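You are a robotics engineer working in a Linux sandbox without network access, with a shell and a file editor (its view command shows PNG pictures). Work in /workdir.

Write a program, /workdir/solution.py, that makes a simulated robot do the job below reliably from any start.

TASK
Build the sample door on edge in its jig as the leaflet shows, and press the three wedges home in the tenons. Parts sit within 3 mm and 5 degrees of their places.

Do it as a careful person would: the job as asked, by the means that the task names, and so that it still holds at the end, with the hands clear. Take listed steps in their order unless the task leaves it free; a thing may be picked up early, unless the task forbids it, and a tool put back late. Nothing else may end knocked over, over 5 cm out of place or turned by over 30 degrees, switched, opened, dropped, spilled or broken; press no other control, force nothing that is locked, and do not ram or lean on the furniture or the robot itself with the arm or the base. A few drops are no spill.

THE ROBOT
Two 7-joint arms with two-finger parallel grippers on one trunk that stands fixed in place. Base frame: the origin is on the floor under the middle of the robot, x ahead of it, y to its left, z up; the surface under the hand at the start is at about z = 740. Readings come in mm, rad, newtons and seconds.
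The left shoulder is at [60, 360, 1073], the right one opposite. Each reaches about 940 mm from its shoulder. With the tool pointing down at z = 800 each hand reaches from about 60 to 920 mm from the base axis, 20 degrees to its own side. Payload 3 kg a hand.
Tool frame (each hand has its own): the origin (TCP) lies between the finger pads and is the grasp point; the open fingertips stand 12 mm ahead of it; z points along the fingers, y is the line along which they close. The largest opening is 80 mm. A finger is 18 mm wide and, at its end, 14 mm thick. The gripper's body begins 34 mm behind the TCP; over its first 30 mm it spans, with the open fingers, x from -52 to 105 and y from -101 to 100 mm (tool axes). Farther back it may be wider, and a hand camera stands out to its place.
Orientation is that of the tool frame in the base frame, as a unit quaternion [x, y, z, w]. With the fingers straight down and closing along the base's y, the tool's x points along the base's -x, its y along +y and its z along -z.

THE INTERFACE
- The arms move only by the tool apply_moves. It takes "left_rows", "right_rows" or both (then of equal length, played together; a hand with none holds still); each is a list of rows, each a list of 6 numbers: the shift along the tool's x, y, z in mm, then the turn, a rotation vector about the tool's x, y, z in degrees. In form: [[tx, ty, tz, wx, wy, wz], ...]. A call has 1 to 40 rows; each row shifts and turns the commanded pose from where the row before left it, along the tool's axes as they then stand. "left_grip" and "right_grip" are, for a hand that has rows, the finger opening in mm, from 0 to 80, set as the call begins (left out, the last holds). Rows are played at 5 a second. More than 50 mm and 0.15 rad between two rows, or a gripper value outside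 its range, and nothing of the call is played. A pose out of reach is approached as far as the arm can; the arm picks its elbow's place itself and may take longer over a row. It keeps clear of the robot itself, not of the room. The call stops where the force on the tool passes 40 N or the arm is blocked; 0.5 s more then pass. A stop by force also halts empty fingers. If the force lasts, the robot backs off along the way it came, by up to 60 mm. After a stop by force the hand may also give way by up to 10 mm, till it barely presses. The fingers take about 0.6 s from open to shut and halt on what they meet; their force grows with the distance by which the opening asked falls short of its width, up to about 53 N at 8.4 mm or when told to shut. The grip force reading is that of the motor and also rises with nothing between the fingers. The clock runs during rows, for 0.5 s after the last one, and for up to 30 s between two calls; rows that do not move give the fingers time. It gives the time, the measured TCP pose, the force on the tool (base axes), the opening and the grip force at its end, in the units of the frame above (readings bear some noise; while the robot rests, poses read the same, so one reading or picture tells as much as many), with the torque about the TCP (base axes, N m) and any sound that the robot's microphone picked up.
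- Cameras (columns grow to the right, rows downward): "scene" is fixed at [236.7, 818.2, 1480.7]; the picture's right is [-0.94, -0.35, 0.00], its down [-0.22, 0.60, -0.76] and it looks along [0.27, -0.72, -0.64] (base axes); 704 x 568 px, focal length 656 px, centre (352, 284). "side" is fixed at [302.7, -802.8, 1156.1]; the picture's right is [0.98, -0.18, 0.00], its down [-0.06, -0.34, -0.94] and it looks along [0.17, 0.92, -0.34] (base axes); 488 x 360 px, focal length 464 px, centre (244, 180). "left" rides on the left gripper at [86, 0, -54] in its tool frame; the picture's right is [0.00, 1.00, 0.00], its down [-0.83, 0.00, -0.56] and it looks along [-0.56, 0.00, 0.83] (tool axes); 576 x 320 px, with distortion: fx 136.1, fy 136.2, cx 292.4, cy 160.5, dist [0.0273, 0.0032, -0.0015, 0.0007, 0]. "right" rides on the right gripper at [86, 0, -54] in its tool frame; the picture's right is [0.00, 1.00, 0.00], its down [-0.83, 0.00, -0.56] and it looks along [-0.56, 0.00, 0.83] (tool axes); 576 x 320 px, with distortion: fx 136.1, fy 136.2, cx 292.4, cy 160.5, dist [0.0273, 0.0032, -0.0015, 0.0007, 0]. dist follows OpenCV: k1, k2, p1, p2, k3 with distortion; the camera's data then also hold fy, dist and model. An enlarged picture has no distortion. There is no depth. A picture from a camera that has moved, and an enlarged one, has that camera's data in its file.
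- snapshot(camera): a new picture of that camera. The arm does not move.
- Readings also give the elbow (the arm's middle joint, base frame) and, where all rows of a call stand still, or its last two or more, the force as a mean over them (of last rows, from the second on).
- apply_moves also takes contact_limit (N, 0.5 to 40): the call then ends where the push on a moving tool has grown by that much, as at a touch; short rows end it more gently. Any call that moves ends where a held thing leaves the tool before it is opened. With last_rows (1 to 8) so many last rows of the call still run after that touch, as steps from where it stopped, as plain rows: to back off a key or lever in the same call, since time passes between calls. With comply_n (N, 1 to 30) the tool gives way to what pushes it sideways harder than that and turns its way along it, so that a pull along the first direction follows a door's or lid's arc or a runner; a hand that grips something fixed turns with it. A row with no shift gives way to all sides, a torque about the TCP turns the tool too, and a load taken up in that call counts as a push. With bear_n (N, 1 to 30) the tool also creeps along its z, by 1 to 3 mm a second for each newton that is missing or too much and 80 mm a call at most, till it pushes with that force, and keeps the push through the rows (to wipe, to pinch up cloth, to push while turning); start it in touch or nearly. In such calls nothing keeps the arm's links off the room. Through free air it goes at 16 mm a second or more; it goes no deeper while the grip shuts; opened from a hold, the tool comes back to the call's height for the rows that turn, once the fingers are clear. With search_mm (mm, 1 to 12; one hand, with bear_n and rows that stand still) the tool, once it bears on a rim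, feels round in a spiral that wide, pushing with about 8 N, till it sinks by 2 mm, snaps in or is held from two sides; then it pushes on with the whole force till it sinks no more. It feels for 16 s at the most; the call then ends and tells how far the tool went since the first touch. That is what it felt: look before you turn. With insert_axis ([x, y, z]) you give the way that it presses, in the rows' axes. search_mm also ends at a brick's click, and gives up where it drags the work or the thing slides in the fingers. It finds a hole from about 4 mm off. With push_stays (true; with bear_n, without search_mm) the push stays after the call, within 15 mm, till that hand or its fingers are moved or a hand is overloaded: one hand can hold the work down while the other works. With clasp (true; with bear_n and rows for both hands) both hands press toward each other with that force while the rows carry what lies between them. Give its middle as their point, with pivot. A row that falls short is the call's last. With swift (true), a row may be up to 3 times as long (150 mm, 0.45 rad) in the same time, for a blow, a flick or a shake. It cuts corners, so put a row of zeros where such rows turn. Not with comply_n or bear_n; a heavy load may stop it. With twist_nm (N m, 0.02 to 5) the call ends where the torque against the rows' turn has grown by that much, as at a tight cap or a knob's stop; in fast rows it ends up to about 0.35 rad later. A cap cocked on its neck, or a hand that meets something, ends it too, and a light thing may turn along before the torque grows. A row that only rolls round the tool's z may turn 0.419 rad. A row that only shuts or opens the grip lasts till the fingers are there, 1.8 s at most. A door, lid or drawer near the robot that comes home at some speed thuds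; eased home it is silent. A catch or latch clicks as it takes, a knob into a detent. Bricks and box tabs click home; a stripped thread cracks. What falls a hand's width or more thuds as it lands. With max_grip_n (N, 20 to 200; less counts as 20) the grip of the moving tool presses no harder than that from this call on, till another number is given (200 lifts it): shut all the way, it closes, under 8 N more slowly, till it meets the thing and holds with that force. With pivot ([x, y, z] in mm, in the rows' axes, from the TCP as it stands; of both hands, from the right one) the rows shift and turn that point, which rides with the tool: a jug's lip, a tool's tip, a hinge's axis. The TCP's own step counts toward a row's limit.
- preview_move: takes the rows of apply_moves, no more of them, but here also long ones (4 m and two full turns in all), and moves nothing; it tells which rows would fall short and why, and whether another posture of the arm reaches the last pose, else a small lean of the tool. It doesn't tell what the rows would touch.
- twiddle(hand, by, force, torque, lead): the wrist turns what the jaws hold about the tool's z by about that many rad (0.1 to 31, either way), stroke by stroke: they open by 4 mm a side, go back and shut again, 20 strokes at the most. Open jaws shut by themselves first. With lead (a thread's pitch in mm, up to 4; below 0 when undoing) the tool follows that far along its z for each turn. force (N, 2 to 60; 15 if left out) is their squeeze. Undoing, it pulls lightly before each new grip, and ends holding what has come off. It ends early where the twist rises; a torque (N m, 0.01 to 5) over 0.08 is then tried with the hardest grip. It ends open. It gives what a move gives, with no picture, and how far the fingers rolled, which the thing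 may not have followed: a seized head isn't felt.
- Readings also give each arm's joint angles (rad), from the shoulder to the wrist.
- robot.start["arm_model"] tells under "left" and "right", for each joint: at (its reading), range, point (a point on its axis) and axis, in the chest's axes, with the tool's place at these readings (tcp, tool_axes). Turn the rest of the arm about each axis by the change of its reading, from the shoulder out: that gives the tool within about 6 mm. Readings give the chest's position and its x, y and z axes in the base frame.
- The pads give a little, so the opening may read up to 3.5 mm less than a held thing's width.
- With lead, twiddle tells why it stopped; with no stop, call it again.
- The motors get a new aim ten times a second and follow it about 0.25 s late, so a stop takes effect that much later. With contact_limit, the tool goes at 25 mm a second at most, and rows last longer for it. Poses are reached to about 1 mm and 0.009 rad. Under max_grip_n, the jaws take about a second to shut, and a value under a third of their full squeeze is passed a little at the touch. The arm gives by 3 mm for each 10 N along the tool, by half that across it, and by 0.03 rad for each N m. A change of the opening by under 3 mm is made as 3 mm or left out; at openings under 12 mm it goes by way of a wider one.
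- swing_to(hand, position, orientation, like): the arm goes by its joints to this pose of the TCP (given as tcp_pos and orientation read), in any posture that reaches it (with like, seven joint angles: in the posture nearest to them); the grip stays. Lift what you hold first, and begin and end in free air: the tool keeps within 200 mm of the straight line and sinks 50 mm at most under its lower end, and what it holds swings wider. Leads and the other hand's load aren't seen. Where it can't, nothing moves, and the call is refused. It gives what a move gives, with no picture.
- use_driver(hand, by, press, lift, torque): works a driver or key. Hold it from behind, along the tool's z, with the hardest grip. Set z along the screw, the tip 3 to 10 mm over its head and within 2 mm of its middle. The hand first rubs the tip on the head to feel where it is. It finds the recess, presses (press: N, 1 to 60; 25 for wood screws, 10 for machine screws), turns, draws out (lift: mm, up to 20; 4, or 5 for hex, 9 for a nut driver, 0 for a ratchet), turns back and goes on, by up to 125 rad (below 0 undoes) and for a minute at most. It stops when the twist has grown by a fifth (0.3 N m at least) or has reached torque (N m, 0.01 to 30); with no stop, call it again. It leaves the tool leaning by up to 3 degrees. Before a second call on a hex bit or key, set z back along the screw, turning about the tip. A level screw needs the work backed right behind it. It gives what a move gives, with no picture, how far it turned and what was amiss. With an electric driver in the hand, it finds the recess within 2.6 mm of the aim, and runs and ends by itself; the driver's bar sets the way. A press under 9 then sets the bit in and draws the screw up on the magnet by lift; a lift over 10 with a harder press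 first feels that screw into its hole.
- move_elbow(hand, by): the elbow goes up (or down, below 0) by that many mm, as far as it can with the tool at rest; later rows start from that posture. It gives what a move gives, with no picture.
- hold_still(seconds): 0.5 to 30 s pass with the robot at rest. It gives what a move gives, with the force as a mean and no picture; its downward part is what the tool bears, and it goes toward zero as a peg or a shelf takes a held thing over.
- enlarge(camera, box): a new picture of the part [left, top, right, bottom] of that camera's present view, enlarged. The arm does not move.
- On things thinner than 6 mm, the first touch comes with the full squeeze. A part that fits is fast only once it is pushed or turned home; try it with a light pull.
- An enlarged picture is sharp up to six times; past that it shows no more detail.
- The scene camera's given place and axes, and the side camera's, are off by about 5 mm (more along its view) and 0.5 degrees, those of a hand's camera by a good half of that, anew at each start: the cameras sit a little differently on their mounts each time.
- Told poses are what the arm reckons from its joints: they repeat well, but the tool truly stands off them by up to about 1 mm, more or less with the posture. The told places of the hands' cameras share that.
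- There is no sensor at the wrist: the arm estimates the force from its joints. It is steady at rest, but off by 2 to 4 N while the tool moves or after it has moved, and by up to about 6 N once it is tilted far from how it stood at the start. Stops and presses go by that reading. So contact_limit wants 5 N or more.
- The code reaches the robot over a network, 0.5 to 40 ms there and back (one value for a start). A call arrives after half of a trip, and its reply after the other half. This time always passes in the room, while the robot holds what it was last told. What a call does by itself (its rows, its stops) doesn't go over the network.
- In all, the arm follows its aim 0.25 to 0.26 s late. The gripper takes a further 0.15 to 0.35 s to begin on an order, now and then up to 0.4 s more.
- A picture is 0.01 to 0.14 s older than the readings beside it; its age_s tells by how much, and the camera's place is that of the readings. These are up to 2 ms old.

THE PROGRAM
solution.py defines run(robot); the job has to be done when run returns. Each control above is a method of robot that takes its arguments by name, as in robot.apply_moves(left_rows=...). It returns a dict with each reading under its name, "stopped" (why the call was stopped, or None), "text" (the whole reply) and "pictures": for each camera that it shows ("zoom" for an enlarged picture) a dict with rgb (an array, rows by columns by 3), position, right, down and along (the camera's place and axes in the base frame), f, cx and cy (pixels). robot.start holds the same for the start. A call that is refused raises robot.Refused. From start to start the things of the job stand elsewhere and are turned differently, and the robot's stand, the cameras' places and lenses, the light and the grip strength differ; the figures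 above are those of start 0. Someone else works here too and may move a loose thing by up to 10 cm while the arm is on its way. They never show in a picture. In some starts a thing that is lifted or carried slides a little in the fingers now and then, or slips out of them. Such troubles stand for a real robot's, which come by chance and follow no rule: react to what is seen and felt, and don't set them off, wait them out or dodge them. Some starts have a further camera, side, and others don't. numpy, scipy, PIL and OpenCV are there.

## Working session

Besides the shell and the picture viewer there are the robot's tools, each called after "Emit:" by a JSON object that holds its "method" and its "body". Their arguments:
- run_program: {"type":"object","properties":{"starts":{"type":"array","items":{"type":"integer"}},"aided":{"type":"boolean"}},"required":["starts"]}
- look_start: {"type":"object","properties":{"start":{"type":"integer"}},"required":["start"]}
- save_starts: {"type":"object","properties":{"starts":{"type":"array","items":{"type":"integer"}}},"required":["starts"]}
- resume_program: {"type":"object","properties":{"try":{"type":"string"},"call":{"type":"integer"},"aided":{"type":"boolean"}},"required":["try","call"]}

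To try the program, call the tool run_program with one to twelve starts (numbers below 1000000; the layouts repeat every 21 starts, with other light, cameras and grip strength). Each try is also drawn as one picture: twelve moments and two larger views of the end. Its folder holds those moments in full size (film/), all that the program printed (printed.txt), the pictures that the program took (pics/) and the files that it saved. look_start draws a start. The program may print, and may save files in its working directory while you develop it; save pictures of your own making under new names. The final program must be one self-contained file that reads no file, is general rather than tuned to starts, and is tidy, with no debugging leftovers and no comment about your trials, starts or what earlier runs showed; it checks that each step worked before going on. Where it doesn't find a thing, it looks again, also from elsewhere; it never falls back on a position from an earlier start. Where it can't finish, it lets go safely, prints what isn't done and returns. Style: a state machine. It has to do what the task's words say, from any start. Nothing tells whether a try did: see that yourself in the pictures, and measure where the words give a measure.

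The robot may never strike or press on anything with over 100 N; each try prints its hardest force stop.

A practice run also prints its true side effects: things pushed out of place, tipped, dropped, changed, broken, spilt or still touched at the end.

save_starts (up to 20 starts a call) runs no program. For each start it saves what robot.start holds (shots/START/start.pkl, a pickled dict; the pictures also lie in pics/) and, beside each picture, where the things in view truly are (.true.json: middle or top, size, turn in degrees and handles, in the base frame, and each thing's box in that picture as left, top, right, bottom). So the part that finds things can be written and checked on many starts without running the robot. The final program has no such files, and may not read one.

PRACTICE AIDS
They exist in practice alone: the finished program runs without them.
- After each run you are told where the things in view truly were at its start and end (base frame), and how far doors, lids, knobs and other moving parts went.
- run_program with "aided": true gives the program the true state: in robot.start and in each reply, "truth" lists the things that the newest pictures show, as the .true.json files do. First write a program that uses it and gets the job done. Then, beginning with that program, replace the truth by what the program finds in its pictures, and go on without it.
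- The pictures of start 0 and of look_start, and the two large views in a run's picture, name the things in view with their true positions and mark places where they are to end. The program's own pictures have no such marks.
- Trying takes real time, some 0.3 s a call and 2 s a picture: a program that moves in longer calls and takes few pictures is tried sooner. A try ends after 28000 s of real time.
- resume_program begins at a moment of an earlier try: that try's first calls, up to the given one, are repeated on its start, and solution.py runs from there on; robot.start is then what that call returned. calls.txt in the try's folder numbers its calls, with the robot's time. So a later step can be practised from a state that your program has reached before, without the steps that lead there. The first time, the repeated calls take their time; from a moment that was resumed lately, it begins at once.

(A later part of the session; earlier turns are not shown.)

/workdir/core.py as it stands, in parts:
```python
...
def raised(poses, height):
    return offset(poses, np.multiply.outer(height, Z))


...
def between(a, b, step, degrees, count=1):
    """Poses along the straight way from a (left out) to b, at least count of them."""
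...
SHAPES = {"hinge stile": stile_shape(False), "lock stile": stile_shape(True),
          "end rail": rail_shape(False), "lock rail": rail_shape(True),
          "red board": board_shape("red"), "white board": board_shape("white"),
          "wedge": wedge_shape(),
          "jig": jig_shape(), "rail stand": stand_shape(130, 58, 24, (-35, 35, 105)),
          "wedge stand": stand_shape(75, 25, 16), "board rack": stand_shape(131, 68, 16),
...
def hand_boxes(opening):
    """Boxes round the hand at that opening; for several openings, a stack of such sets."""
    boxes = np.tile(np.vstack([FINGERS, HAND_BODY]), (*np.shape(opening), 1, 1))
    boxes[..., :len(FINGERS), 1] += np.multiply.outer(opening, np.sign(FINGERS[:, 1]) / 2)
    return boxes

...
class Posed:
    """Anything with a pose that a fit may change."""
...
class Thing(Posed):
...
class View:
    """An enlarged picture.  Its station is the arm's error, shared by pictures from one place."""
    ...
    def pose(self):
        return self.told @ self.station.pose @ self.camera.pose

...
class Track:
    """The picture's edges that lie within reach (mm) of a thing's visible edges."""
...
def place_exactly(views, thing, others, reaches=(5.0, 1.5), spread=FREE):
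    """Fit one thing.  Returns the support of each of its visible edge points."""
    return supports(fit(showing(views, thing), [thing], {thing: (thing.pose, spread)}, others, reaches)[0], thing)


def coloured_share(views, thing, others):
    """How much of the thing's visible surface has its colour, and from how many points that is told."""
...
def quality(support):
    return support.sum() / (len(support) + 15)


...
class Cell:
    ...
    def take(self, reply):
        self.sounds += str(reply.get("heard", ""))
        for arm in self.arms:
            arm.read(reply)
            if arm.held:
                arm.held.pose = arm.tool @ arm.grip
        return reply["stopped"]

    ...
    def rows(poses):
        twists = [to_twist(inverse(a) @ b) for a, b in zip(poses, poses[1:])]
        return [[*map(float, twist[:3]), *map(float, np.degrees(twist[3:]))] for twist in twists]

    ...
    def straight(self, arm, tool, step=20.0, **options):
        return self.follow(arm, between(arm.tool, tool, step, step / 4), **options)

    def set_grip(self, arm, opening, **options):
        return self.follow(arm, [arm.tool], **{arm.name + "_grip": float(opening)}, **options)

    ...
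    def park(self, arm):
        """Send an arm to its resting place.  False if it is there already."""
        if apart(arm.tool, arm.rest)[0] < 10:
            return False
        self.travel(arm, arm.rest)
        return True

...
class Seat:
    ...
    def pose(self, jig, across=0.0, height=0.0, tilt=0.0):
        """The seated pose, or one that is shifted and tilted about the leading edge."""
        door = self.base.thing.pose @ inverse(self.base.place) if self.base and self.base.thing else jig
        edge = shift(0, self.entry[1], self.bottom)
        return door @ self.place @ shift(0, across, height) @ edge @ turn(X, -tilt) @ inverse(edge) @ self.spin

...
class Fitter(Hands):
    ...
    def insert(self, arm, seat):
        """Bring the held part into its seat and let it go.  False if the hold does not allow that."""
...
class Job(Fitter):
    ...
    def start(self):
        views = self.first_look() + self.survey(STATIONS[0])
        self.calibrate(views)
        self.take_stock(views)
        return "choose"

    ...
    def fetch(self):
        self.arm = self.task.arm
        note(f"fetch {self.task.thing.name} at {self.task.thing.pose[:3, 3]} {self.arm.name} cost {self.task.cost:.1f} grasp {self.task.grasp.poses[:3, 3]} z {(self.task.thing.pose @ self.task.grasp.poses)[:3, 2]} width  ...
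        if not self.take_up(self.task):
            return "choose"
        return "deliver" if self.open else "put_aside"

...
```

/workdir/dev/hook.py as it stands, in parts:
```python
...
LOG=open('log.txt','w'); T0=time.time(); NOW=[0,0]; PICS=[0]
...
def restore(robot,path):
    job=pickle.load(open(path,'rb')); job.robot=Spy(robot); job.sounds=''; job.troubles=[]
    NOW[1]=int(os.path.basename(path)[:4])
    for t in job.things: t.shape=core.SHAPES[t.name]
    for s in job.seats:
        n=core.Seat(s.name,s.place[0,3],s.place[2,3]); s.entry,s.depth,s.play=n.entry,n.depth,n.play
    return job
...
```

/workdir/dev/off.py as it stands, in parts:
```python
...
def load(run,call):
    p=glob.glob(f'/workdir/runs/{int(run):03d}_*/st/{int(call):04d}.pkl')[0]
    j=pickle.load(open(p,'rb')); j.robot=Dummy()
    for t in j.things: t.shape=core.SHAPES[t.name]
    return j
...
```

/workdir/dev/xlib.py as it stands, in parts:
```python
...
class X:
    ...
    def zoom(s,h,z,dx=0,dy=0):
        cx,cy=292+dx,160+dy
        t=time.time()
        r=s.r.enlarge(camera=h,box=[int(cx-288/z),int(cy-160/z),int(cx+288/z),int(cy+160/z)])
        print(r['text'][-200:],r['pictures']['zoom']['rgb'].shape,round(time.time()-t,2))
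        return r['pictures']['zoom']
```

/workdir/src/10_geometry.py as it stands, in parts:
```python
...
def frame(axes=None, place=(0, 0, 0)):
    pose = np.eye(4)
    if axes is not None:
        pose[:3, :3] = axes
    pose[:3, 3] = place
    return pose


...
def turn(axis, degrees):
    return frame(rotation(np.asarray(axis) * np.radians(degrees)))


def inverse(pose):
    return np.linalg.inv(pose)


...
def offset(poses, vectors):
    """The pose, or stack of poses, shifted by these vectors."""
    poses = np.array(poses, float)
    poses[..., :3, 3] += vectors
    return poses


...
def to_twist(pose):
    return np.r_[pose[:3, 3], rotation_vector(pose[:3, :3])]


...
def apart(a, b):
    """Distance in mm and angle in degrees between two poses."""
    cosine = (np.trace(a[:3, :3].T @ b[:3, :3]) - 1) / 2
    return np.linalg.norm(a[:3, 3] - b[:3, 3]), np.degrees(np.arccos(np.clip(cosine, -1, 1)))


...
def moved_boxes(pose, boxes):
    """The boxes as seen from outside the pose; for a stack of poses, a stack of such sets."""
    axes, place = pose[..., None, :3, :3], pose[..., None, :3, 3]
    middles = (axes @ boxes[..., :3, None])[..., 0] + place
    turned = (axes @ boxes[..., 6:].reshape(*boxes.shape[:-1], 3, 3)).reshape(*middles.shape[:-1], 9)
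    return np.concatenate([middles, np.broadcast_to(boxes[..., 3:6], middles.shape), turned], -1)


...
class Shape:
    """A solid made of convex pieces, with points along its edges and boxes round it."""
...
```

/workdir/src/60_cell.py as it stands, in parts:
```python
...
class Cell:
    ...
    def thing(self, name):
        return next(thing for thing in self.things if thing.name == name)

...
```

```bash
cd /workdir && cat > /tmp/t.py <<'F'
import sys,re,os; sys.path.insert(0,'/workdir/dev')
from off import *
import functools
@functools.cache
def fine(name):
    s=SHAPES[name]; return Shape(s.pieces,None,s.boxes,spacing=2.0)
ow=Track.weigh_outline
Track.weigh_outline=lambda s: ow(s) if s.thing.shape.colour else None
rng=np.random.default_rng(0)
for d in ('018_start0','018_start5','018_start13'):
    R=f'/workdir/runs/{d}'
    calls=[l.split() for l in open(R+'/calls.txt') if l[0].isdigit()]
    en=[int(c[0]) for c in calls if c[-1]=='enlarge']; z=dict(zip(en,sorted(glob.glob(R+'/pics/*zoom.json'))))
    st={int(os.path.basename(p)[:4]):p for p in glob.glob(R+'/st/*fetch.pkl')}
    for l in open(R+'/log.txt'):
        m=re.match(r'\[(\d+) .*\] confirm (.*) q (\S+) ',l)
        if not m: continue
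        n=int(m[1]); c=max([c for c in st if c<n],default=-99)
        if n-c>10: continue
        j=pickle.load(open(st[c],'rb'))
        for t in j.things: t.shape=core.SHAPES[t.name]
        arm,th=j.task.arm,j.task.thing
        views=[]; k=n
        while k in z:
            p=json.load(open(z[k])); p['rgb']=cv2.imread(z[k][:-4]+'png')[...,::-1].copy(); views.append(p); k-=1
        tool=View(views[0],arm.camera,Posed(),None).told@inverse(arm.mount)
        bl=np.delete(moved_boxes(tool,hand_boxes(j.task.opening+1)),[11,12],0)
        views=[View(p,arm.camera,Posed(),bl) for p in views]
        others=[o for o in j.things if o is not th]; out=[]
        for k in range(5):
            a=rng.uniform(0,6.3); r=0 if k==0 else rng.uniform(12,40)
            t=Thing(th.name,fine(th.name),offset(th.pose,(r*np.cos(a),r*np.sin(a),0))@np.eye(4))
            if k: t.pose=frame(turn(Z,rng.uniform(-15,15))[:3,:3]@t.pose[:3,:3],t.pose[:3,3])
            s=place_exactly(views,t,others,(6.,3.,1.2),np.array([3,3,3,.03,.03,.03]))
            out.append((quality(s),coloured_share(views,Thing(th.name,th.shape,t.pose),others)[0],len(s),apart(t.pose,th.pose)[0]))
        print(f'{d[4:]}:{n} {th.name:12s} old {m[3]}',' | '.join('%.2f %.2f %d %.0f'%o for o in out))
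F
time OMP_NUM_THREADS=1 python3 /tmp/t.py
```

```text
start0:62 hinge stile  old 0.80 0.86 1.00 694 1 | 0.21 0.47 762 14 | 0.23 0.59 609 36 | 0.15 0.43 643 27 | 0.19 0.63 684 9
start0:89 end rail     old 0.78 0.83 1.00 281 2 | 0.07 0.68 502 15 | 0.13 0.40 479 22 | 0.19 0.58 277 14 | 0.05 0.40 496 28
start0:138 lock rail    old 0.80 0.85 1.00 318 1 | 0.08 0.62 397 31 | 0.12 0.40 492 22 | 0.12 0.46 453 24 | 0.11 0.87 406 35
start0:185 end rail     old 0.80 0.86 1.00 163 3 | 0.10 0.52 163 21 | 0.12 0.56 213 22 | 0.09 0.73 189 29 | 0.06 0.41 195 34
start0:231 red board    old 0.71 0.76 0.96 282 2 | 0.16 0.00 259 22 | 0.21 0.31 215 35 | 0.13 0.00 251 25 | 0.13 0.00 252 30
start0:257 red board    old 0.78 0.81 0.96 564 2 | 0.39 0.20 442 37 | 0.20 0.00 477 30 | 0.34 0.00 396 39 | 0.16 0.00 448 26
start0:282 white board  old 0.70 0.75 1.00 286 2 | 0.51 0.41 242 37 | 0.52 0.46 258 36 | 0.18 0.67 200 32 | 0.09 0.00 301 31
start0:307 white board  old 0.73 0.78 0.96 282 2 | 0.20 0.00 157 37 | 0.19 0.27 282 15 | 0.30 0.00 221 35 | 0.21 0.52 243 34
start0:335 red board    old 0.66 0.74 1.00 255 2 | 0.16 0.11 277 24 | 0.26 0.01 260 35 | 0.17 0.00 278 32 | 0.23 0.48 251 28
start0:362 red board    old 0.66 0.72 0.96 261 2 | 0.25 0.55 286 12 | 0.02 0.00 270 35 | 0.20 0.56 212 19 | 0.28 0.91 217 16
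start0:391 lock stile   old 0.82 0.89 1.00 340 1 | 0.12 0.21 411 33 | 0.13 0.59 469 23 | 0.15 0.11 427 38 | 0.15 0.38 268 29
start0:419 wedge        old 0.56 0.59 1.00 44 2 | 0.12 0.00 60 40 | 0.18 0.00 51 21 | 0.05 0.00 54 21 | 0.22 0.00 54 18
start0:554 wedge        old 0.59 0.63 1.00 44 1 | 0.00 0.00 0 36 | 0.02 0.00 54 24 | 0.00 0.00 0 34 | 0.04 0.00 21 37
start0:579 wedge        old 0.60 0.60 1.00 44 1 | 0.02 0.00 48 40 | 0.03 0.00 49 36 | 0.18 0.00 10 39 | 0.01 0.00 9 37
start5:74 end rail     old 0.76 0.81 1.00 308 1 | 0.16 0.69 372 32 | 0.37 0.00 329 39 | 0.14 0.72 304 17 | 0.28 0.61 417 17
start5:99 hinge stile  old 0.84 0.89 1.00 710 1 | 0.28 0.55 451 32 | 0.24 0.46 678 19 | 0.34 0.49 670 17 | 0.23 0.36 664 39
start5:143 lock stile   old 0.81 0.90 1.00 411 1 | 0.30 0.88 396 19 | 0.16 0.77 398 32 | 0.15 0.00 562 34 | 0.19 0.91 459 34
start5:161 hinge stile  old 0.86 0.93 1.00 425 1 | 0.12 0.65 802 14 | 0.14 0.48 649 25 | 0.12 0.68 383 20 | 0.13 0.43 403 28
start5:202 lock rail    old 0.79 0.82 1.00 303 1 | 0.10 0.62 524 17 | 0.11 0.06 554 39 | 0.80 0.00 345 39 | 0.09 0.66 263 25
start5:251 end rail     old 0.73 0.79 1.00 148 2 | 0.06 0.68 233 33 | 0.05 0.67 90 40 | 0.08 0.53 129 23 | 0.10 0.63 213 33
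start13:50 end rail     old 0.75 0.79 1.00 332 1 | 0.11 0.57 205 35 | 0.14 0.56 186 25 | 0.10 0.55 390 22 | 0.23 0.96 246 35
start13:79 hinge stile  old 0.84 0.88 1.00 996 1 | 0.19 0.60 876 38 | 0.12 0.42 706 37 | 0.09 0.21 813 31 | 0.09 0.18 898 36
start13:106 end rail     old 0.32 0.47 0.92 250 3 | 0.08 0.78 505 28 | 0.05 0.59 274 13 | 0.09 0.40 361 23 | 0.17 0.24 358 39
start13:147 lock rail    old 0.77 0.81 1.00 324 1 | 0.08 0.44 343 29 | 0.05 0.69 476 27 | 0.07 0.15 452 35 | 0.05 0.73 274 15
start13:195 lock rail    old 0.78 0.86 1.00 153 1 | 0.04 0.43 294 26 | 0.04 0.61 185 19 | 0.44 0.84 198 27 | 0.16 0.85 182 14
start13:242 end rail     old 0.81 0.89 1.00 191 1 | 0.10 0.21 359 35 | 0.08 0.31 299 41 | 0.12 0.83 174 12 | 0.07 0.50 266 35
start13:290 red board    old 0.60 0.64 0.96 282 2 | 0.17 0.35 293 10 | 0.22 0.69 257 28 | 0.13 0.00 286 15 | 0.12 0.17 215 40
start13:315 red board    old 0.66 0.69 0.96 564 2 | 0.16 0.00 432 35 | 0.17 0.41 408 32 | 0.17 0.39 514 17 | 0.12 0.00 522 28
start13:340 white board  old 0.47 0.71 0.82 282 2 | 0.06 0.00 309 26 | 0.20 0.00 300 14 | 0.10 0.30 274 16 | 0.10 0.02 237 32
start13:366 white board  old 0.49 0.67 0.82 286 3 | 0.16 0.00 256 24 | 0.20 0.03 187 40 | 0.18 0.00 225 38 | 0.27 0.00 243 37
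start13:391 red board    old 0.65 0.71 0.98 257 1 | 0.18 0.66 191 32 | 0.25 0.56 221 16 | 0.09 0.00 278 23 | 0.24 0.32 234 40
start13:416 red board    old 0.64 0.72 1.00 268 1 | 0.10 0.00 307 39 | 0.29 0.06 218 16 | 0.12 0.00 129 34 | 0.05 0.00 259 37
start13:450 lock stile   old 0.64 0.84 0.92 346 1 | 0.09 0.18 488 29 | 0.14 0.37 473 18 | 0.06 0.51 315 28 | 0.07 0.37 606 36
real	0m4.210s
user	0m4.056s
sys	0m0.108s
```

```bash
cd /workdir && cat > /tmp/t.py <<'F'
import sys,re,os; sys.path.insert(0,'/workdir/dev')
from off import *
R='/workdir/runs/018_start0'
calls=[l.split() for l in open(R+'/calls.txt') if l[0].isdigit()]
en=[int(c[0]) for c in calls if c[-1]=='enlarge']; z=dict(zip(en,sorted(glob.glob(R+'/pics/*zoom.json'))))
for c in (70,96,119,145,166,238,264,289,425,560,585):
    j=pickle.load(open(R+f'/st/{c:04d}.pkl','rb')); arm=next(a for a in j.arms if a.held)
    k=c; out=[]
    while k in z:
        p=json.load(open(z[k])); p['rgb']=np.zeros((2,2,3)); k-=1
        out.append(to_twist(inverse(arm.tool)@View(p,arm.camera,Posed(),None).told@inverse(arm.mount))*[1,1,1,57,57,57])
    print(c,arm.name,*out[::-1],p.get('age_s'))
print(json.load(open(z[70])))
F
OMP_NUM_THREADS=1 python3 /tmp/t.py; head -c 1500 runs/018_start0/calls.txt | head -3; python3 -c "
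import pickle;d=pickle.load(open('/workdir/shots/0/start.pkl','rb'));print([k for k in d]); print(d['left_tcp_pos'],d['left_orientation'])"
```

```text
70 right [ 0.19  1.02  0.15  0.08 -0.09 -0.05] [ 0.2   1.12  0.14  0.08 -0.09 -0.05] [ 0.2   1.12  0.24  0.08 -0.09 -0.05] 0.045
96 left [-0.51 -0.58  0.31 -0.05  0.07  0.02] [-0.55 -0.49  0.31 -0.05  0.07  0.02] 0.029
119 right [ 0.53  1.16  0.64  0.03 -0.03 -0.05] [ 0.53  1.16  0.64  0.03 -0.03 -0.05] 0.013
145 left [-1.59  0.57  0.    0.2  -0.18 -0.05] [-1.59  0.57 -0.1   0.2  -0.18 -0.06] 0.036
166 right [ 0.7   0.32  0.54  0.02  0.02 -0.09] [ 0.7   0.32  0.54  0.02  0.02 -0.09] 0.04
238 right [-0.02  1.08  0.07  0.07 -0.13  0.  ] [-0.02  1.19  0.07  0.06 -0.13  0.  ] 0.024
264 right [ 0.12  1.15 -0.11  0.13 -0.06  0.04] [ 0.12  1.14 -0.21  0.13 -0.06  0.04] 0.032
289 right [ 0.09  0.94 -0.02  0.07 -0.16 -0.05] [ 0.09  0.94 -0.02  0.07 -0.16 -0.05] 0.026
425 left [-0.96 -0.82 -0.09  0.19  0.07  0.05] 0.024
560 left [-0.83 -0.4   0.08  0.09  0.04  0.08] 0.021
585 left [-0.74  0.92 -0.27  0.05 -0.08  0.02] 0.037
{'position': [422.2, -118.9, 886.8], 'right': [-0.997, 0.0768, 0.0077], 'down': [0.0675, 0.8195, 0.5691], 'along': [0.0375, 0.5679, -0.8222], 'f': 464.1, 'cx': 317.6, 'cy': -120.7, 'age_s': 0.042}
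1 1.0 s apply_moves
2 2.5 s apply_moves
3 4.5 s apply_moves
['stopped', 'text', 'time_s', 'left_tcp_pos', 'left_orientation', 'left_ft_force', 'left_wrist_torque', 'left_gripper_width', 'left_gripper_force', 'left_joint angles', 'left_elbow', 'right_tcp_pos', 'right_orientation', 'right_ft_force', 'right_wrist_torque', 'right_gripper_width', 'right_gripper_force', 'right_joint angles', 'right_elbow', 'chest position', 'chest axes', 'pictures', 'arm_model']
[598.3, 199.7, 1095.3] [0.0, 1.0, 0.0, -0.001]
```

```bash
cd /workdir && cat > solution.py <<'F'
import sys
sys.path.insert(0,'/workdir/dev')
from hook import *
from core import *
def run(robot):
    j=restore(robot,'/workdir/runs/018_start0/st/0175.pkl')
    j.take(robot.start)
    arm=j.arms[1]
    K=[1,1,1,57,57,57]
    j.set_grip(arm,60); j.straight(arm,raised(arm.tool,80))
    def probe(tag,goal):
        t0=arm.tool; a=to_twist(inverse(goal)@t0)*K
        r=robot.enlarge(camera='right',box=[220,170,364,270])
        v=View(r['pictures']['zoom'],arm.camera,None,None).told@inverse(arm.mount)
        if tag=='a': print(list(r),r['text'][:300])
        j.take(robot.hold_still(seconds=0.5)); t1=arm.tool
        r=robot.enlarge(camera='right',box=[220,170,364,270])
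        w=View(r['pictures']['zoom'],arm.camera,None,None).told@inverse(arm.mount)
        print(tag,'end',a,'pic',to_twist(inverse(goal)@v)[:3],'held',to_twist(inverse(goal)@t1)*K,'pic',to_twist(inverse(goal)@w)[:3],file=LOG,flush=True)
    goal=arm.tool; base=goal
    for tag,d,step,zeros in (('a',(0,0,70),20,0),('b',(-60,0,0),20,0),('c',(0,-60,0),20,0),('d',(60,60,-70),20,0),('e',(0,0,70),20,1),('f',(-60,0,0),20,1),('g',(0,-60,0),20,2),('h',(60,60,-70),20,2),('i',(0,0,20),5,0),('j',(0,0,-20),5,0),('k',(3,0,0),5,0),('l',(-3,0,0),5,0),('m',(0,3,0),5,0),('n',(0,-3,0),5,0)):
        new=offset(goal,d); poses=[goal]+between(goal,new,step,5)+[new]*zeros
        j.take(robot.apply_moves(right_rows=j.rows(poses))); goal=new
        probe(tag,goal)
    j.park(arm); print(arm.joints,arm.rest_joints,arm.tool[:3,3],file=LOG)
    r=robot.move_elbow(hand='right',by=-60); j.take(r); print(arm.joints,r['right_elbow'],r['time_s'],arm.tool[:3,3],r['text'][:200],file=LOG)
    r=robot.move_elbow(hand='right',by=150); j.take(r); print(arm.joints,r['right_elbow'],r['time_s'],arm.tool[:3,3],r['text'][:200],file=LOG,flush=True)
F
```

```text
(no output)
```

Emit:
{"method": "resume_program", "body": {"try": "018_start0", "call": 173}}

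```text
start 0: the program ran to its end; ended at 293 s after 62 calls; force stops 0; side effects: none; picture: runs/022_start0/film.png
truly, at the start (base frame, mm): hinge stile middle [429.0, -32.0, 758.0], turned -94.0 degrees; lock stile middle [348.0, 51.0, 758.0], turned -81.0 degrees; end rail middle [729.0, 436.0, 751.0], turned 28.0 degrees; lock rail middle [409.0, 184.0, 751.0], turned 59.0 degrees; end rail middle [654.0, 45.0, 751.0], turned 16.0 degrees; red door board middle [401.0, -280.0, 767.0], turned -90.0 degrees; red door board middle [533.0, -280.0, 767.0], turned -90.0 degrees; white door board middle [489.0, -280.0, 767.0], turned -90.0 degrees; white door board middle [621.0, -280.0, 767.0], turned -90.0 degrees; red door board middle [445.0, -280.0, 767.0], turned -90.0 degrees; red door board middle [577.0, -280.0, 767.0], turned -90.0 degrees; tenon wedge middle [468.0, 425.0, 763.0], turned -90.0 degrees; tenon wedge middle [516.0, 425.0, 763.0], turned -90.0 degrees; tenon wedge middle [564.0, 425.0, 763.0], turned -90.0 degrees; mitred side middle [521.0, -533.0, 751.0], turned 0.0 degrees; leaflet middle [795.0, 9.0, 873.0], turned -91.0 degrees
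truly, at the end (base frame, mm): hinge stile middle [556.0, 20.0, 766.0], turned -90.0 degrees; lock stile middle [348.0, 51.0, 758.0], turned -81.0 degrees; end rail middle [556.0, -112.0, 853.0], turned 90.0 degrees; lock rail middle [556.0, 20.0, 853.0], turned -90.0 degrees; end rail middle [674.0, 211.0, 751.0], turned -11.0 degrees; red door board middle [401.0, -280.0, 767.0], turned -90.0 degrees; red door board middle [533.0, -280.0, 767.0], turned -90.0 degrees; white door board middle [489.0, -280.0, 767.0], turned -90.0 degrees; white door board middle [621.0, -280.0, 767.0], turned -90.0 degrees; red door board middle [445.0, -280.0, 767.0], turned -90.0 degrees; red door board middle [577.0, -280.0, 767.0], turned -90.0 degrees; tenon wedge middle [468.0, 425.0, 763.0], turned -90.0 degrees; tenon wedge middle [516.0, 425.0, 763.0], turned -90.0 degrees; tenon wedge middle [564.0, 425.0, 763.0], turned -90.0 degrees; mitred side middle [521.0, -533.0, 751.0], turned 0.0 degrees
['stopped', 'text', '3.25 times; it has an f, cx and cy of its own', 'pictures'] 3.25 times; it has an f, cx and cy of its own
```

```bash
cd /workdir && cat runs/022_start0/log.txt | cut -c1-260
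```

```text
a end [ 0.3   0.   -0.2  -0.08 -0.08 -0.  ] pic [0.45 0.99 0.13] held [ 0.3  0.  -0.2  0.  -0.   0. ] pic [0.45 0.96 0.03]
b end [-0.   0.2  0.2  0.  -0.   0. ] pic [-0.15  1.11  0.34] held [ 0.  -0.2 -0.2  0.  -0.   0. ] pic [-0.06  0.69  0.02]
c end [ 0.   -0.   -0.5   0.   -0.16  0.  ] pic [ 0.05  0.92 -0.52] held [ 0.1 -0.1 -0.2  0.  -0.   0. ] pic [ 0.14  0.88 -0.28]
d end [-0.4   0.2  -0.3  -0.08  0.08 -0.  ] pic [-0.5   1.1  -0.39] held [-0.2  0.5 -0.4  0.  -0.   0. ] pic [-0.26  1.37 -0.48]
e end [-0.3  0.2 -0.5  0.  -0.   0. ] pic [-0.23  1.07 -0.65] held [-0.4  0.2 -0.4  0.  -0.   0. ] pic [-0.33  1.08 -0.54]
f end [-0.3  0.3  0.2  0.  -0.   0. ] pic [-0.16  1.44  0.02] held [-0.3  0.1  0.3  0.  -0.   0. ] pic [-0.15  1.28  0.13]
g end [ 0.   0.3 -0.6  0.  -0.   0. ] pic [ 0.25  1.21 -0.68] held [ 0.   0.3 -0.5  0.  -0.   0. ] pic [ 0.16  1.12 -0.56]
h end [-0.6 -0.2 -0.1  0.  -0.   0. ] pic [-0.45  1.08 -0.27] held [-0.5 -0.2 -0.2  0.  -0.   0. ] pic [-0.36  1.07 -0.38]
i end [-0.3  -0.1  -0.8  -0.08 -0.08 -0.  ] pic [-0.35  0.86 -0.67] held [-0.4 -0.1 -0.7  0.  -0.   0. ] pic [-0.45  0.85 -0.57]
j end [-0.2   0.3   0.1  -0.08 -0.08 -0.  ] pic [-0.14  1.37  0.15] held [-0.3  0.2 -0.4  0.  -0.   0. ] pic [-0.16  1.25 -0.28]
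k end [-0.1  -0.1  -0.3  -0.08 -0.08 -0.  ] pic [-0.34  0.76 -0.25] held [-0.3  0.  -0.3  0.  -0.   0. ] pic [-0.45  0.86 -0.37]
l end [-0.4 -0.2 -0.3  0.  -0.   0. ] pic [-0.34  0.66 -0.35] held [-0.3 -0.3 -0.2  0.  -0.   0. ] pic [-0.33  0.48 -0.24]
m end [-0.1   0.   -0.2  -0.08 -0.08 -0.  ] pic [-0.04  1.06 -0.35] held [-0.1  0.  -0.3  0.  -0.   0. ] pic [ 0.05  1.04 -0.37]
n end [-0.2 -0.4 -0.   0.  -0.   0. ] pic [ 0.24  0.47 -0.09] held [-0.6 -0.1 -0.2  0.  -0.   0. ] pic [-0.25  0.77 -0.27]
[-0.07 -1.03 -0.21  2.72 -0.18  1.45 -0.16] [[-0.17 -1.02 -0.14  2.72 -0.12  1.43 -0.22]] [ 300.7 -449.9 1130.8]
[ 0.49 -1.24 -0.56  2.68 -0.52  1.63  0.26] [-162.0, -529.0, 1242.9] 291.6 [ 300.5 -449.8 1130.7] time_s: 291.6
left_tcp_pos: [300.4, 449.7, 1129.4]
left_orientation: [0.0, 1.0, 0.0, 0.0]
left_ft_force: [-1.3, -3.2, -0.5]
left_wrist_torque: [0.29, -0.09, 0.2]
left_gripper_width: 41.2
left_gripper_
[-0.17 -1.02 -0.14  2.72 -0.12  1.44 -0.23] [-163.9, -332.9, 1309.0] 293.1 [ 300.3 -448.9 1130.6] time_s: 293.1
left_tcp_pos: [300.4, 450.4, 1129.2]
left_orientation: [0.0, 1.0, 0.0, 0.0]
left_ft_force: [-2.4, -0.4, 0.6]
left_wrist_torque: [-0.07, -0.22, 0.23]
left_gripper_width: 41.2
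left_gripper
```

```bash
cd /workdir && wc -l src/* && cat build.sh && cat src/00_head* src/10_geometry* src/20_models*
```

```text
    18 src/00_head.py
   247 src/10_geometry.py
   108 src/20_models.py
   243 src/30_vision.py
   162 src/40_arm.py
   299 src/50_finding.py
    87 src/55_grasps.py
   234 src/60_cell.py
   385 src/70_hands.py
   193 src/80_door.py
   248 src/90_job.py
  2224 total
#!/bin/bash
# ./build.sh -> core.py (library for dev) ; ./build.sh final -> solution.py
cd /workdir
cat src/*.py > core.py
if [ "$1" = final ]; then grep -v '^\s*note(' core.py > solution.py; fi
"""Build the sample door on edge in its jig and press the three wedges home.

The parts are known solids.  They are found by carving a voxel volume out of hand-camera
pictures and are then placed exactly by fitting their edges.  A state machine follows the
leaflet: hinge stile, three rails, red, white and red boards, lock stile, wedges.

Units are mm and rad unless a name says degrees.  Poses are 4 x 4 matrices; a twist is a
shift followed by a rotation vector.
"""
import functools
import itertools

import cv2
import numpy as np
from scipy import ndimage
from scipy.spatial import ConvexHull
from scipy.spatial.transform import Rotation


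# ---------------------------------------------------------------- poses and solids

X, Y, Z = np.eye(3)


def unit(v):
    v = np.asarray(v, float)
    return v / np.maximum(np.linalg.norm(v, axis=-1, keepdims=True), 1e-12)


def frame(axes=None, place=(0, 0, 0)):
    pose = np.eye(4)
    if axes is not None:
        pose[:3, :3] = axes
    pose[:3, 3] = place
    return pose


def shift(x=0.0, y=0.0, z=0.0):
    return frame(None, (x, y, z))


def rotation(vector):
    return cv2.Rodrigues(np.array(vector, float))[0]


def rotation_vector(axes):
    return Rotation.from_matrix(axes).as_rotvec()


def turn(axis, degrees):
    return frame(rotation(np.asarray(axis) * np.radians(degrees)))


def inverse(pose):
    return np.linalg.inv(pose)


def moved(pose, points):
    return np.asarray(points, float) @ pose[:3, :3].T + pose[:3, 3]


def offset(poses, vectors):
    """The pose, or stack of poses, shifted by these vectors."""
    poses = np.array(poses, float)
    poses[..., :3, 3] += vectors
    return poses


def raised(poses, height):
    return offset(poses, np.multiply.outer(height, Z))


def from_twist(twist):
    return frame(rotation(twist[3:]), twist[:3])


def to_twist(pose):
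    return np.r_[pose[:3, 3], rotation_vector(pose[:3, :3])]


def adjoint(pose):
    """Maps a small twist in the pose's own axes to one about the base's origin."""
    out = np.zeros((6, 6))
    out[:3, :3] = out[3:, 3:] = pose[:3, :3]
    out[:3, 3:] = np.cross(pose[:3, 3], pose[:3, :3].T).T
    return out


def apart(a, b):
    """Distance in mm and angle in degrees between two poses."""
    cosine = (np.trace(a[:3, :3].T @ b[:3, :3]) - 1) / 2
    return np.linalg.norm(a[:3, 3] - b[:3, 3]), np.degrees(np.arccos(np.clip(cosine, -1, 1)))


def between(a, b, step, degrees, count=1):
    """Poses along the straight way from a (left out) to b, at least count of them."""
    distance, angle = apart(a, b)
    count = int(max(count, np.ceil(distance / step), np.ceil(angle / degrees)))
    spin = rotation_vector(a[:3, :3].T @ b[:3, :3])
    return [frame(a[:3, :3] @ rotation(spin * t), a[:3, 3] + (b[:3, 3] - a[:3, 3]) * t)
            for t in np.arange(1, count + 1) / count]


def block(x0, x1, y0, y1, z0, z1):
    return np.array(list(itertools.product((x0, x1), (y0, y1), (z0, z1))), float)


def loft(*levels):
    """Corners of stacked rectangles, each given as z, x0, x1, half its depth in y."""
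    return np.array([(x, y, z) for z, x0, x1, half in levels
                     for x in (x0, x1) for y in (-half, half)], float)


def mirrored(pieces, axis):
    flip = np.where(np.arange(3) == axis, -1, 1)
    return list(pieces) + [piece * flip for piece in pieces]


def as_box(corners, pose=None):
    """A box as one row: middle, half sizes, axes."""
    pose = np.eye(4) if pose is None else pose
    low, high = corners.min(0), corners.max(0)
    return np.r_[moved(pose, (low + high) / 2), (high - low) / 2, pose[:3, :3].ravel()]


def moved_boxes(pose, boxes):
    """The boxes as seen from outside the pose; for a stack of poses, a stack of such sets."""
    axes, place = pose[..., None, :3, :3], pose[..., None, :3, 3]
    middles = (axes @ boxes[..., :3, None])[..., 0] + place
    turned = (axes @ boxes[..., 6:].reshape(*boxes.shape[:-1], 3, 3)).reshape(*middles.shape[:-1], 9)
    return np.concatenate([middles, np.broadcast_to(boxes[..., 3:6], middles.shape), turned], -1)


def rod_box(a, b, radius):
    """A box round the line from a to b; for rows of points, rows of boxes."""
    along = unit(b - a)
    side = unit(np.cross(along, np.where(np.abs(along[..., 2:]) < 0.9, Z, X)))
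    halves = np.linalg.norm(b - a, axis=-1, keepdims=True) / 2 * Z + (radius, radius, 0)
    axes = np.stack([side, np.cross(along, side), along], -1).reshape(*along.shape[:-1], 9)
    return np.concatenate([(a + b) / 2, halves, axes], -1)


def box_gaps(first, second, far=60.0):
    """Lower bounds of the gaps between two sets of boxes, up to far; below 0 they overlap."""
    gaps = np.full((len(first), len(second)), far)
    axes_a, axes_b = first[:, 6:].reshape(-1, 3, 3), second[:, 6:].reshape(-1, 3, 3)
    reach_a = np.einsum("nij,nj->ni", np.abs(axes_a), first[:, 3:6])
    reach_b = np.einsum("nij,nj->ni", np.abs(axes_b), second[:, 3:6])
    near = True
    for k in range(3):
        near = near & (np.abs(second[:, k] - first[:, k, None]) < reach_a[:, k, None] + (reach_b[:, k] + far))
    i, j = np.nonzero(near)
    if len(i):
        back = axes_a[i].transpose(0, 2, 1)
        rel, t = back @ axes_b[j], (back @ (second[j, :3] - first[i, :3])[..., None])[..., 0]
        mag, a, b = np.abs(rel), first[i, 3:6], second[j, 3:6]
        face_a = np.abs(t) - a - (mag @ b[..., None])[..., 0]
        face_b = np.abs((t[:, None] @ rel)[:, 0]) - b - (a[:, None] @ mag)[:, 0]
        u, v = [1, 2, 0], [2, 0, 1]
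        edge = (np.abs(t[:, v, None] * rel[:, u] - t[:, u, None] * rel[:, v])
                - a[:, u, None] * mag[:, v] - a[:, v, None] * mag[:, u]
                - b[:, None, u] * mag[:, :, v] - b[:, None, v] * mag[:, :, u])
        length = np.sqrt(np.maximum(1 - rel ** 2, 1e-9))
        edge = np.where(length > 0.05, edge / length, -1e9).reshape(-1, 9)
        gaps[i, j] = np.minimum(far, functools.reduce(np.maximum, [*face_a.T, *face_b.T, *edge.T]))
    return gaps


def least_gaps(sets, obstacles, far=60.0):
    """For each set in a stack of sets of boxes, its least gap to the obstacles."""
    parts = np.array_split(sets, 1 + sets[..., 0].size // 3000)
    gaps = [box_gaps(part.reshape(-1, 15), obstacles, far).min(1, initial=far) for part in parts]
    return np.concatenate(gaps).reshape(sets.shape[:2]).min(1, initial=far)


def rays_into_boxes(origin, rays, boxes):
    """How far each ray goes until it enters one of the boxes."""
    if not len(boxes):
        return np.full(len(rays), np.inf)
    axes = boxes[:, 6:].reshape(-1, 3, 3)
    start = np.einsum("ki,kij->jk", origin - boxes[:, :3], axes)
    enter, leave = -np.inf, np.inf
    for j in range(3):
        rate = axes[:, :, j] @ rays.T
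        rate = 1 / np.where(np.abs(rate) < 1e-9, 1e-9, rate)
        middle, spread = -start[j, :, None] * rate, boxes[:, 3 + j, None] * np.abs(rate)
        enter, leave = np.maximum(enter, middle - spread), np.minimum(leave, middle + spread)
    return np.where((enter < leave) & (enter > 0), enter, np.inf).min(0)


class Shape:
    """A solid made of convex pieces, with points along its edges and boxes round it."""

    def __init__(self, pieces, colour, boxes=None, lines=(), spacing=5.0):
        self.pieces, self.colour = pieces, colour
        corners = np.vstack(pieces)
        self.low, self.high = corners.min(0), corners.max(0)
        self.length_axis = np.eye(3)[(self.high - self.low).argmax()]
        self.corners = block(*np.column_stack([self.low, self.high]).ravel())
        self.boxes = np.array([as_box(corners)] if boxes is None else boxes)
        faces, segments = zip(*map(self.faces_and_edges, pieces))
        most = max(map(len, faces))
        self.planes = np.array([np.vstack([f] + [f[:1]] * (most - len(f))) for f in faces])
        points, tangents = self.along_edges(sum(segments, []), spacing)
        keep = self.on_crease(points, tangents)
        self.points, self.tangents = points[keep], tangents[keep]
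        if len(lines):
            points, tangents = self.along_edges(np.asarray(lines, float), spacing)
            self.points = np.vstack([self.points, points])
            self.tangents = np.vstack([self.tangents, tangents])
        half_turns = [np.eye(4)] + [turn(axis, 180) for axis in (Z, X, Y)]
        self.symmetries = [pose for pose in half_turns if np.abs(self.outside(moved(pose, self.points))).max() < 0.1]
        self.flips = []
        for pose in half_turns:
            if not any(np.allclose(pose, flip @ same) for flip in self.flips for same in self.symmetries):
                self.flips.append(pose)

    @staticmethod
    def faces_and_edges(corners):
        hull = ConvexHull(corners)
        edges = [corners[sorted(set(hull.simplices[i]) & set(hull.simplices[j]))]
                 for i, near in enumerate(hull.neighbors) for j in near
                 if i < j and hull.equations[i, :3] @ hull.equations[j, :3] < 0.999]
        return np.unique(hull.equations.round(6), axis=0), edges

    @staticmethod
    def along_edges(segments, spacing):
        points, tangents = [], []
        for a, b in segments:
            length = np.linalg.norm(b - a)
            if length > 2.5:
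                count = int(max(length / spacing, min(length / 2, 8), 1))
                points.append(a + np.outer((np.arange(count) + 0.5) / count, b - a))
                tangents.append(np.tile((b - a) / length, (count, 1)))
        points, tangents = np.vstack(points), np.vstack(tangents)
        first = np.sort(np.unique(points.round(1), axis=0, return_index=True)[1])
        return points[first], tangents[first]

    def on_crease(self, points, tangents):
        """True where the solid does not simply lie on one side of the point, or all round it."""
        u = unit(np.cross(tangents, (0.31, 0.57, 0.76)))
        v = np.cross(tangents, u)
        count = sum(self.outside(points + 0.2 * (np.cos(a) * u + np.sin(a) * v)) < 0
                    for a in np.arange(24) * np.pi / 12)
        return (np.abs(count - 12) > 1) & (count < 23)

    def lattice(self, margin):
        """Points that fill the shape's boxes, grown by the margin."""
        return np.array([box[:3] + point for box in self.boxes for point in itertools.product(
            *(np.linspace(-half, half, 2 + int(half / 9)) for half in box[3:6] + margin))])

    def outside(self, points):
        """Roughly how far the points lie outside the solid; below 0 they are inside."""
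        return (self.planes[..., :3] @ points.T + self.planes[..., 3:]).max(1).min(0)

    def cast(self, origin, rays):
        """How far each ray goes until it enters the solid."""
        rate = (self.planes[..., :3] @ rays.T).astype(np.float32)
        height = (self.planes[..., :3] @ origin + self.planes[..., 3]).astype(np.float32)
        rate[rate == 0] = 1e-9
        way = -height[..., None] / rate
        enter = np.where(rate < 0, way, 0).max(1)
        leave = np.where(rate > 0, way, np.inf).min(1)
        return np.where(enter < leave, enter, np.inf).min(0)


# ---------------------------------------------------------------- the kit, the bench and the hand
# A part's x runs along the door, its y through the door and its z upward, as it sits when built.

PITCH, SLOT, GROOVE = 132.0, 4.9, 6.0       # between rails; half width and depth of the grooves
JIG_FLOOR, STILE_HALF = 8.0, 18.0
RAIL_HALF, SHOULDER_LOW, SHOULDER_HIGH, FORK_DEPTH = 88.5, -69.5, 50.5, 18.0
BOARD_HALF, WEDGE_HALF = 21.7, 19.0


def family(name):
    return name.split()[-1]


def jig_shape():
    walls = mirrored(mirrored([block(45, 180, 11.5, 40, JIG_FLOOR, 26)], 1)
                     + [block(160.7, 180, -11.5, 11.5, JIG_FLOOR, 26)], 0)
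    pieces = [block(-180, 180, -40, 40, 0, JIG_FLOOR)] + walls
    return Shape(pieces, "grey", [as_box(piece) for piece in pieces], spacing=7)


def stand_shape(half_x, half_y, height, slots=()):
    rims = [[(x + a * 5, b * 11.6, height), (x + c * 5, d * 11.6, height)] for x in slots
            for a, b, c, d in ((-1, -1, 1, -1), (1, -1, 1, 1), (1, 1, -1, 1), (-1, 1, -1, -1))]
    return Shape([block(-half_x, half_x, -half_y, half_y, 0, height)], "grey", lines=rims, spacing=7)


def stile_shape(through):
    """The hinge stile is grooved on top; the lock stile underneath, and its mortises go through."""
    low, high = (GROOVE - 18, 18) if through else (-18, 18 - GROOVE)
    core = [block(11.5, PITCH - 11.5, -SLOT, SLOT, low, high),
            block(PITCH + 11.5, 144.4, -SLOT, SLOT, low, high), block(144.4, 160, -SLOT, SLOT, -18, 18)]
    floor = [] if through else [block(-160, 160, -SLOT, SLOT, -18, -3)]
    cheeks = mirrored([block(-160, 160, SLOT, 11, -18, 18)], 1)
    return Shape(cheeks + mirrored(core, 0) + floor, "wood", spacing=7)


def rail_shape(both_grooves):
    """An end rail is grooved on its +x side, the lock rail on both sides."""
    root = RAIL_HALF - FORK_DEPTH
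    pieces = mirrored([block(-18, 18, SLOT, 11, SHOULDER_LOW, SHOULDER_HIGH)], 1) + [
        block(-18 + GROOVE * both_grooves, 18 - GROOVE, -SLOT, SLOT, SHOULDER_LOW, SHOULDER_HIGH),
        loft((SHOULDER_LOW, -11, 11, 4.5), (-85.5, -11, 11, 4.5), (-RAIL_HALF, -9.2, 9.2, 4.5)),
        block(-11, 11, -4.5, 4.5, SHOULDER_HIGH, root)]
    pieces += mirrored([loft((root, 2.2, 11, 4.5), (84.6, 4.2, 11, 4.5), (RAIL_HALF, 4.75, 9, 4.5))], 0)
    boxes = [as_box(block(-18, 18, -11, 11, SHOULDER_LOW, SHOULDER_HIGH)),
             as_box(block(-11, 11, -4.5, 4.5, -RAIL_HALF, RAIL_HALF))]
    return Shape(pieces, "wood", boxes)


def board_shape(colour):
    face = block(-51.2, 51.2, -4.5, 4.5, 2.3 - BOARD_HALF, BOARD_HALF - 2.3)
    return Shape([np.vstack([face, block(-53.4, 53.4, -2.3, 2.3, -BOARD_HALF, BOARD_HALF)])], colour)


def wedge_shape():
    return Shape([loft((-WEDGE_HALF, -2.2, 2.2, 3.6), (-17.7, -2.5, 2.5, 4.3), (17.4, -6.85, 6.85, 4.3),
                       (WEDGE_HALF, -6.25, 6.25, 3.8))], "brown", spacing=3)


def leaflet_shape():
    """The leaning sheet and its prop; the origin is the middle of its foot, x leads away from the reader."""
    run, rise, depth, half = 151.0, 265.0, 193.0, 210.0
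    sheet = np.array([(x + dx, y, z) for x, z in ((0, 0), (run, rise)) for dx in (0, 1) for y in (-half, half)])
    lean = turn(Y, np.degrees(np.arctan2(run, rise)))
    boxes = [as_box(block(0, 12, -half, half, 0, np.hypot(run, rise)), lean),
             as_box(block(20, depth, -half, half, 0, 4)),
             as_box(block(run - 60, depth - 25, -half, half, 0, 110)),
             as_box(block(run - 20, run + 35, -half, half, 110, 220))]
    return Shape([sheet], "white", boxes, spacing=10)


SHAPES = {"hinge stile": stile_shape(False), "lock stile": stile_shape(True),
          "end rail": rail_shape(False), "lock rail": rail_shape(True),
          "red board": board_shape("red"), "white board": board_shape("white"),
          "wedge": wedge_shape(),
          "jig": jig_shape(), "rail stand": stand_shape(130, 58, 24, (-35, 35, 105)),
          "wedge stand": stand_shape(75, 25, 16), "board rack": stand_shape(131, 68, 16),
          "leaflet": leaflet_shape()}

# The fixtures are screwed to the bench.  Its frame lies under the jig's middle, x across the jig.
BENCH_HEIGHT = 740.0
FIXTURES = {"jig": turn(Z, 90), "rail stand": shift(-45, 290), "wedge stand": shift(-40, 405),
            "board rack": shift(-45, -300)}
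BENCH_TOP = block(-255, 345, -1500, 480, -40, 0)
SURROUNDINGS = np.array([as_box(BENCH_TOP), as_box(block(375, 500, -1500, 1500, -700, 1500)),
                         as_box(block(-255, 345, -1500, -530, 0, 35)),
                         as_box(block(110, 345, -1500, -640, 0, 280)),
                         as_box(block(-255, 500, 720, 1500, -700, 1500))])
WORK_AREA = block(-345, 375, -530, 560, 0, 0)
RACK_SLOTS = [shift(44 * i - 110, 0, 5 + BOARD_HALF) @ turn(Z, 90) for i in range(6)]
WEDGE_SLOTS = [shift(48 * i - 48, 0, 4 + WEDGE_HALF) @ turn(Z, 90) for i in range(3)]

# The hand in its tool frame: body, flange, wrist, side box, camera and the camera's stalk.
HAND_BODY = np.array([as_box(block(-21, 21, -103, 103, -110, -34)), as_box(block(-33, 33, -33, 33, -110, -91)),
                      as_box(block(-46, 46, -103, 103, -155, -109)), as_box(block(-50, 50, -50, 50, -295, -155)),
                      as_box(block(-54, -27, -17, 17, -85, -45)),
                      as_box(block(-13.5, 13.5, -14, 14, -14, 13), shift(92.5, 0, -66) @ turn(Y, -34)),
                      rod_box(np.array([85.0, 0, -72]), np.array([25.0, 0, -99]), 7)])
FINGERS = np.array([as_box(piece) for piece in mirrored(
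    [block(-9.3, 9.3, 0, 14.7, -6, 12), block(-10, 10, 7, 20, -16, -6), block(-11, 11, 10, 26.5, -34, -16)], 1)])


def hand_boxes(opening):
    """Boxes round the hand at that opening; for several openings, a stack of such sets."""
    boxes = np.tile(np.vstack([FINGERS, HAND_BODY]), (*np.shape(opening), 1, 1))
    boxes[..., :len(FINGERS), 1] += np.multiply.outer(opening, np.sign(FINGERS[:, 1]) / 2)
    return boxes
```

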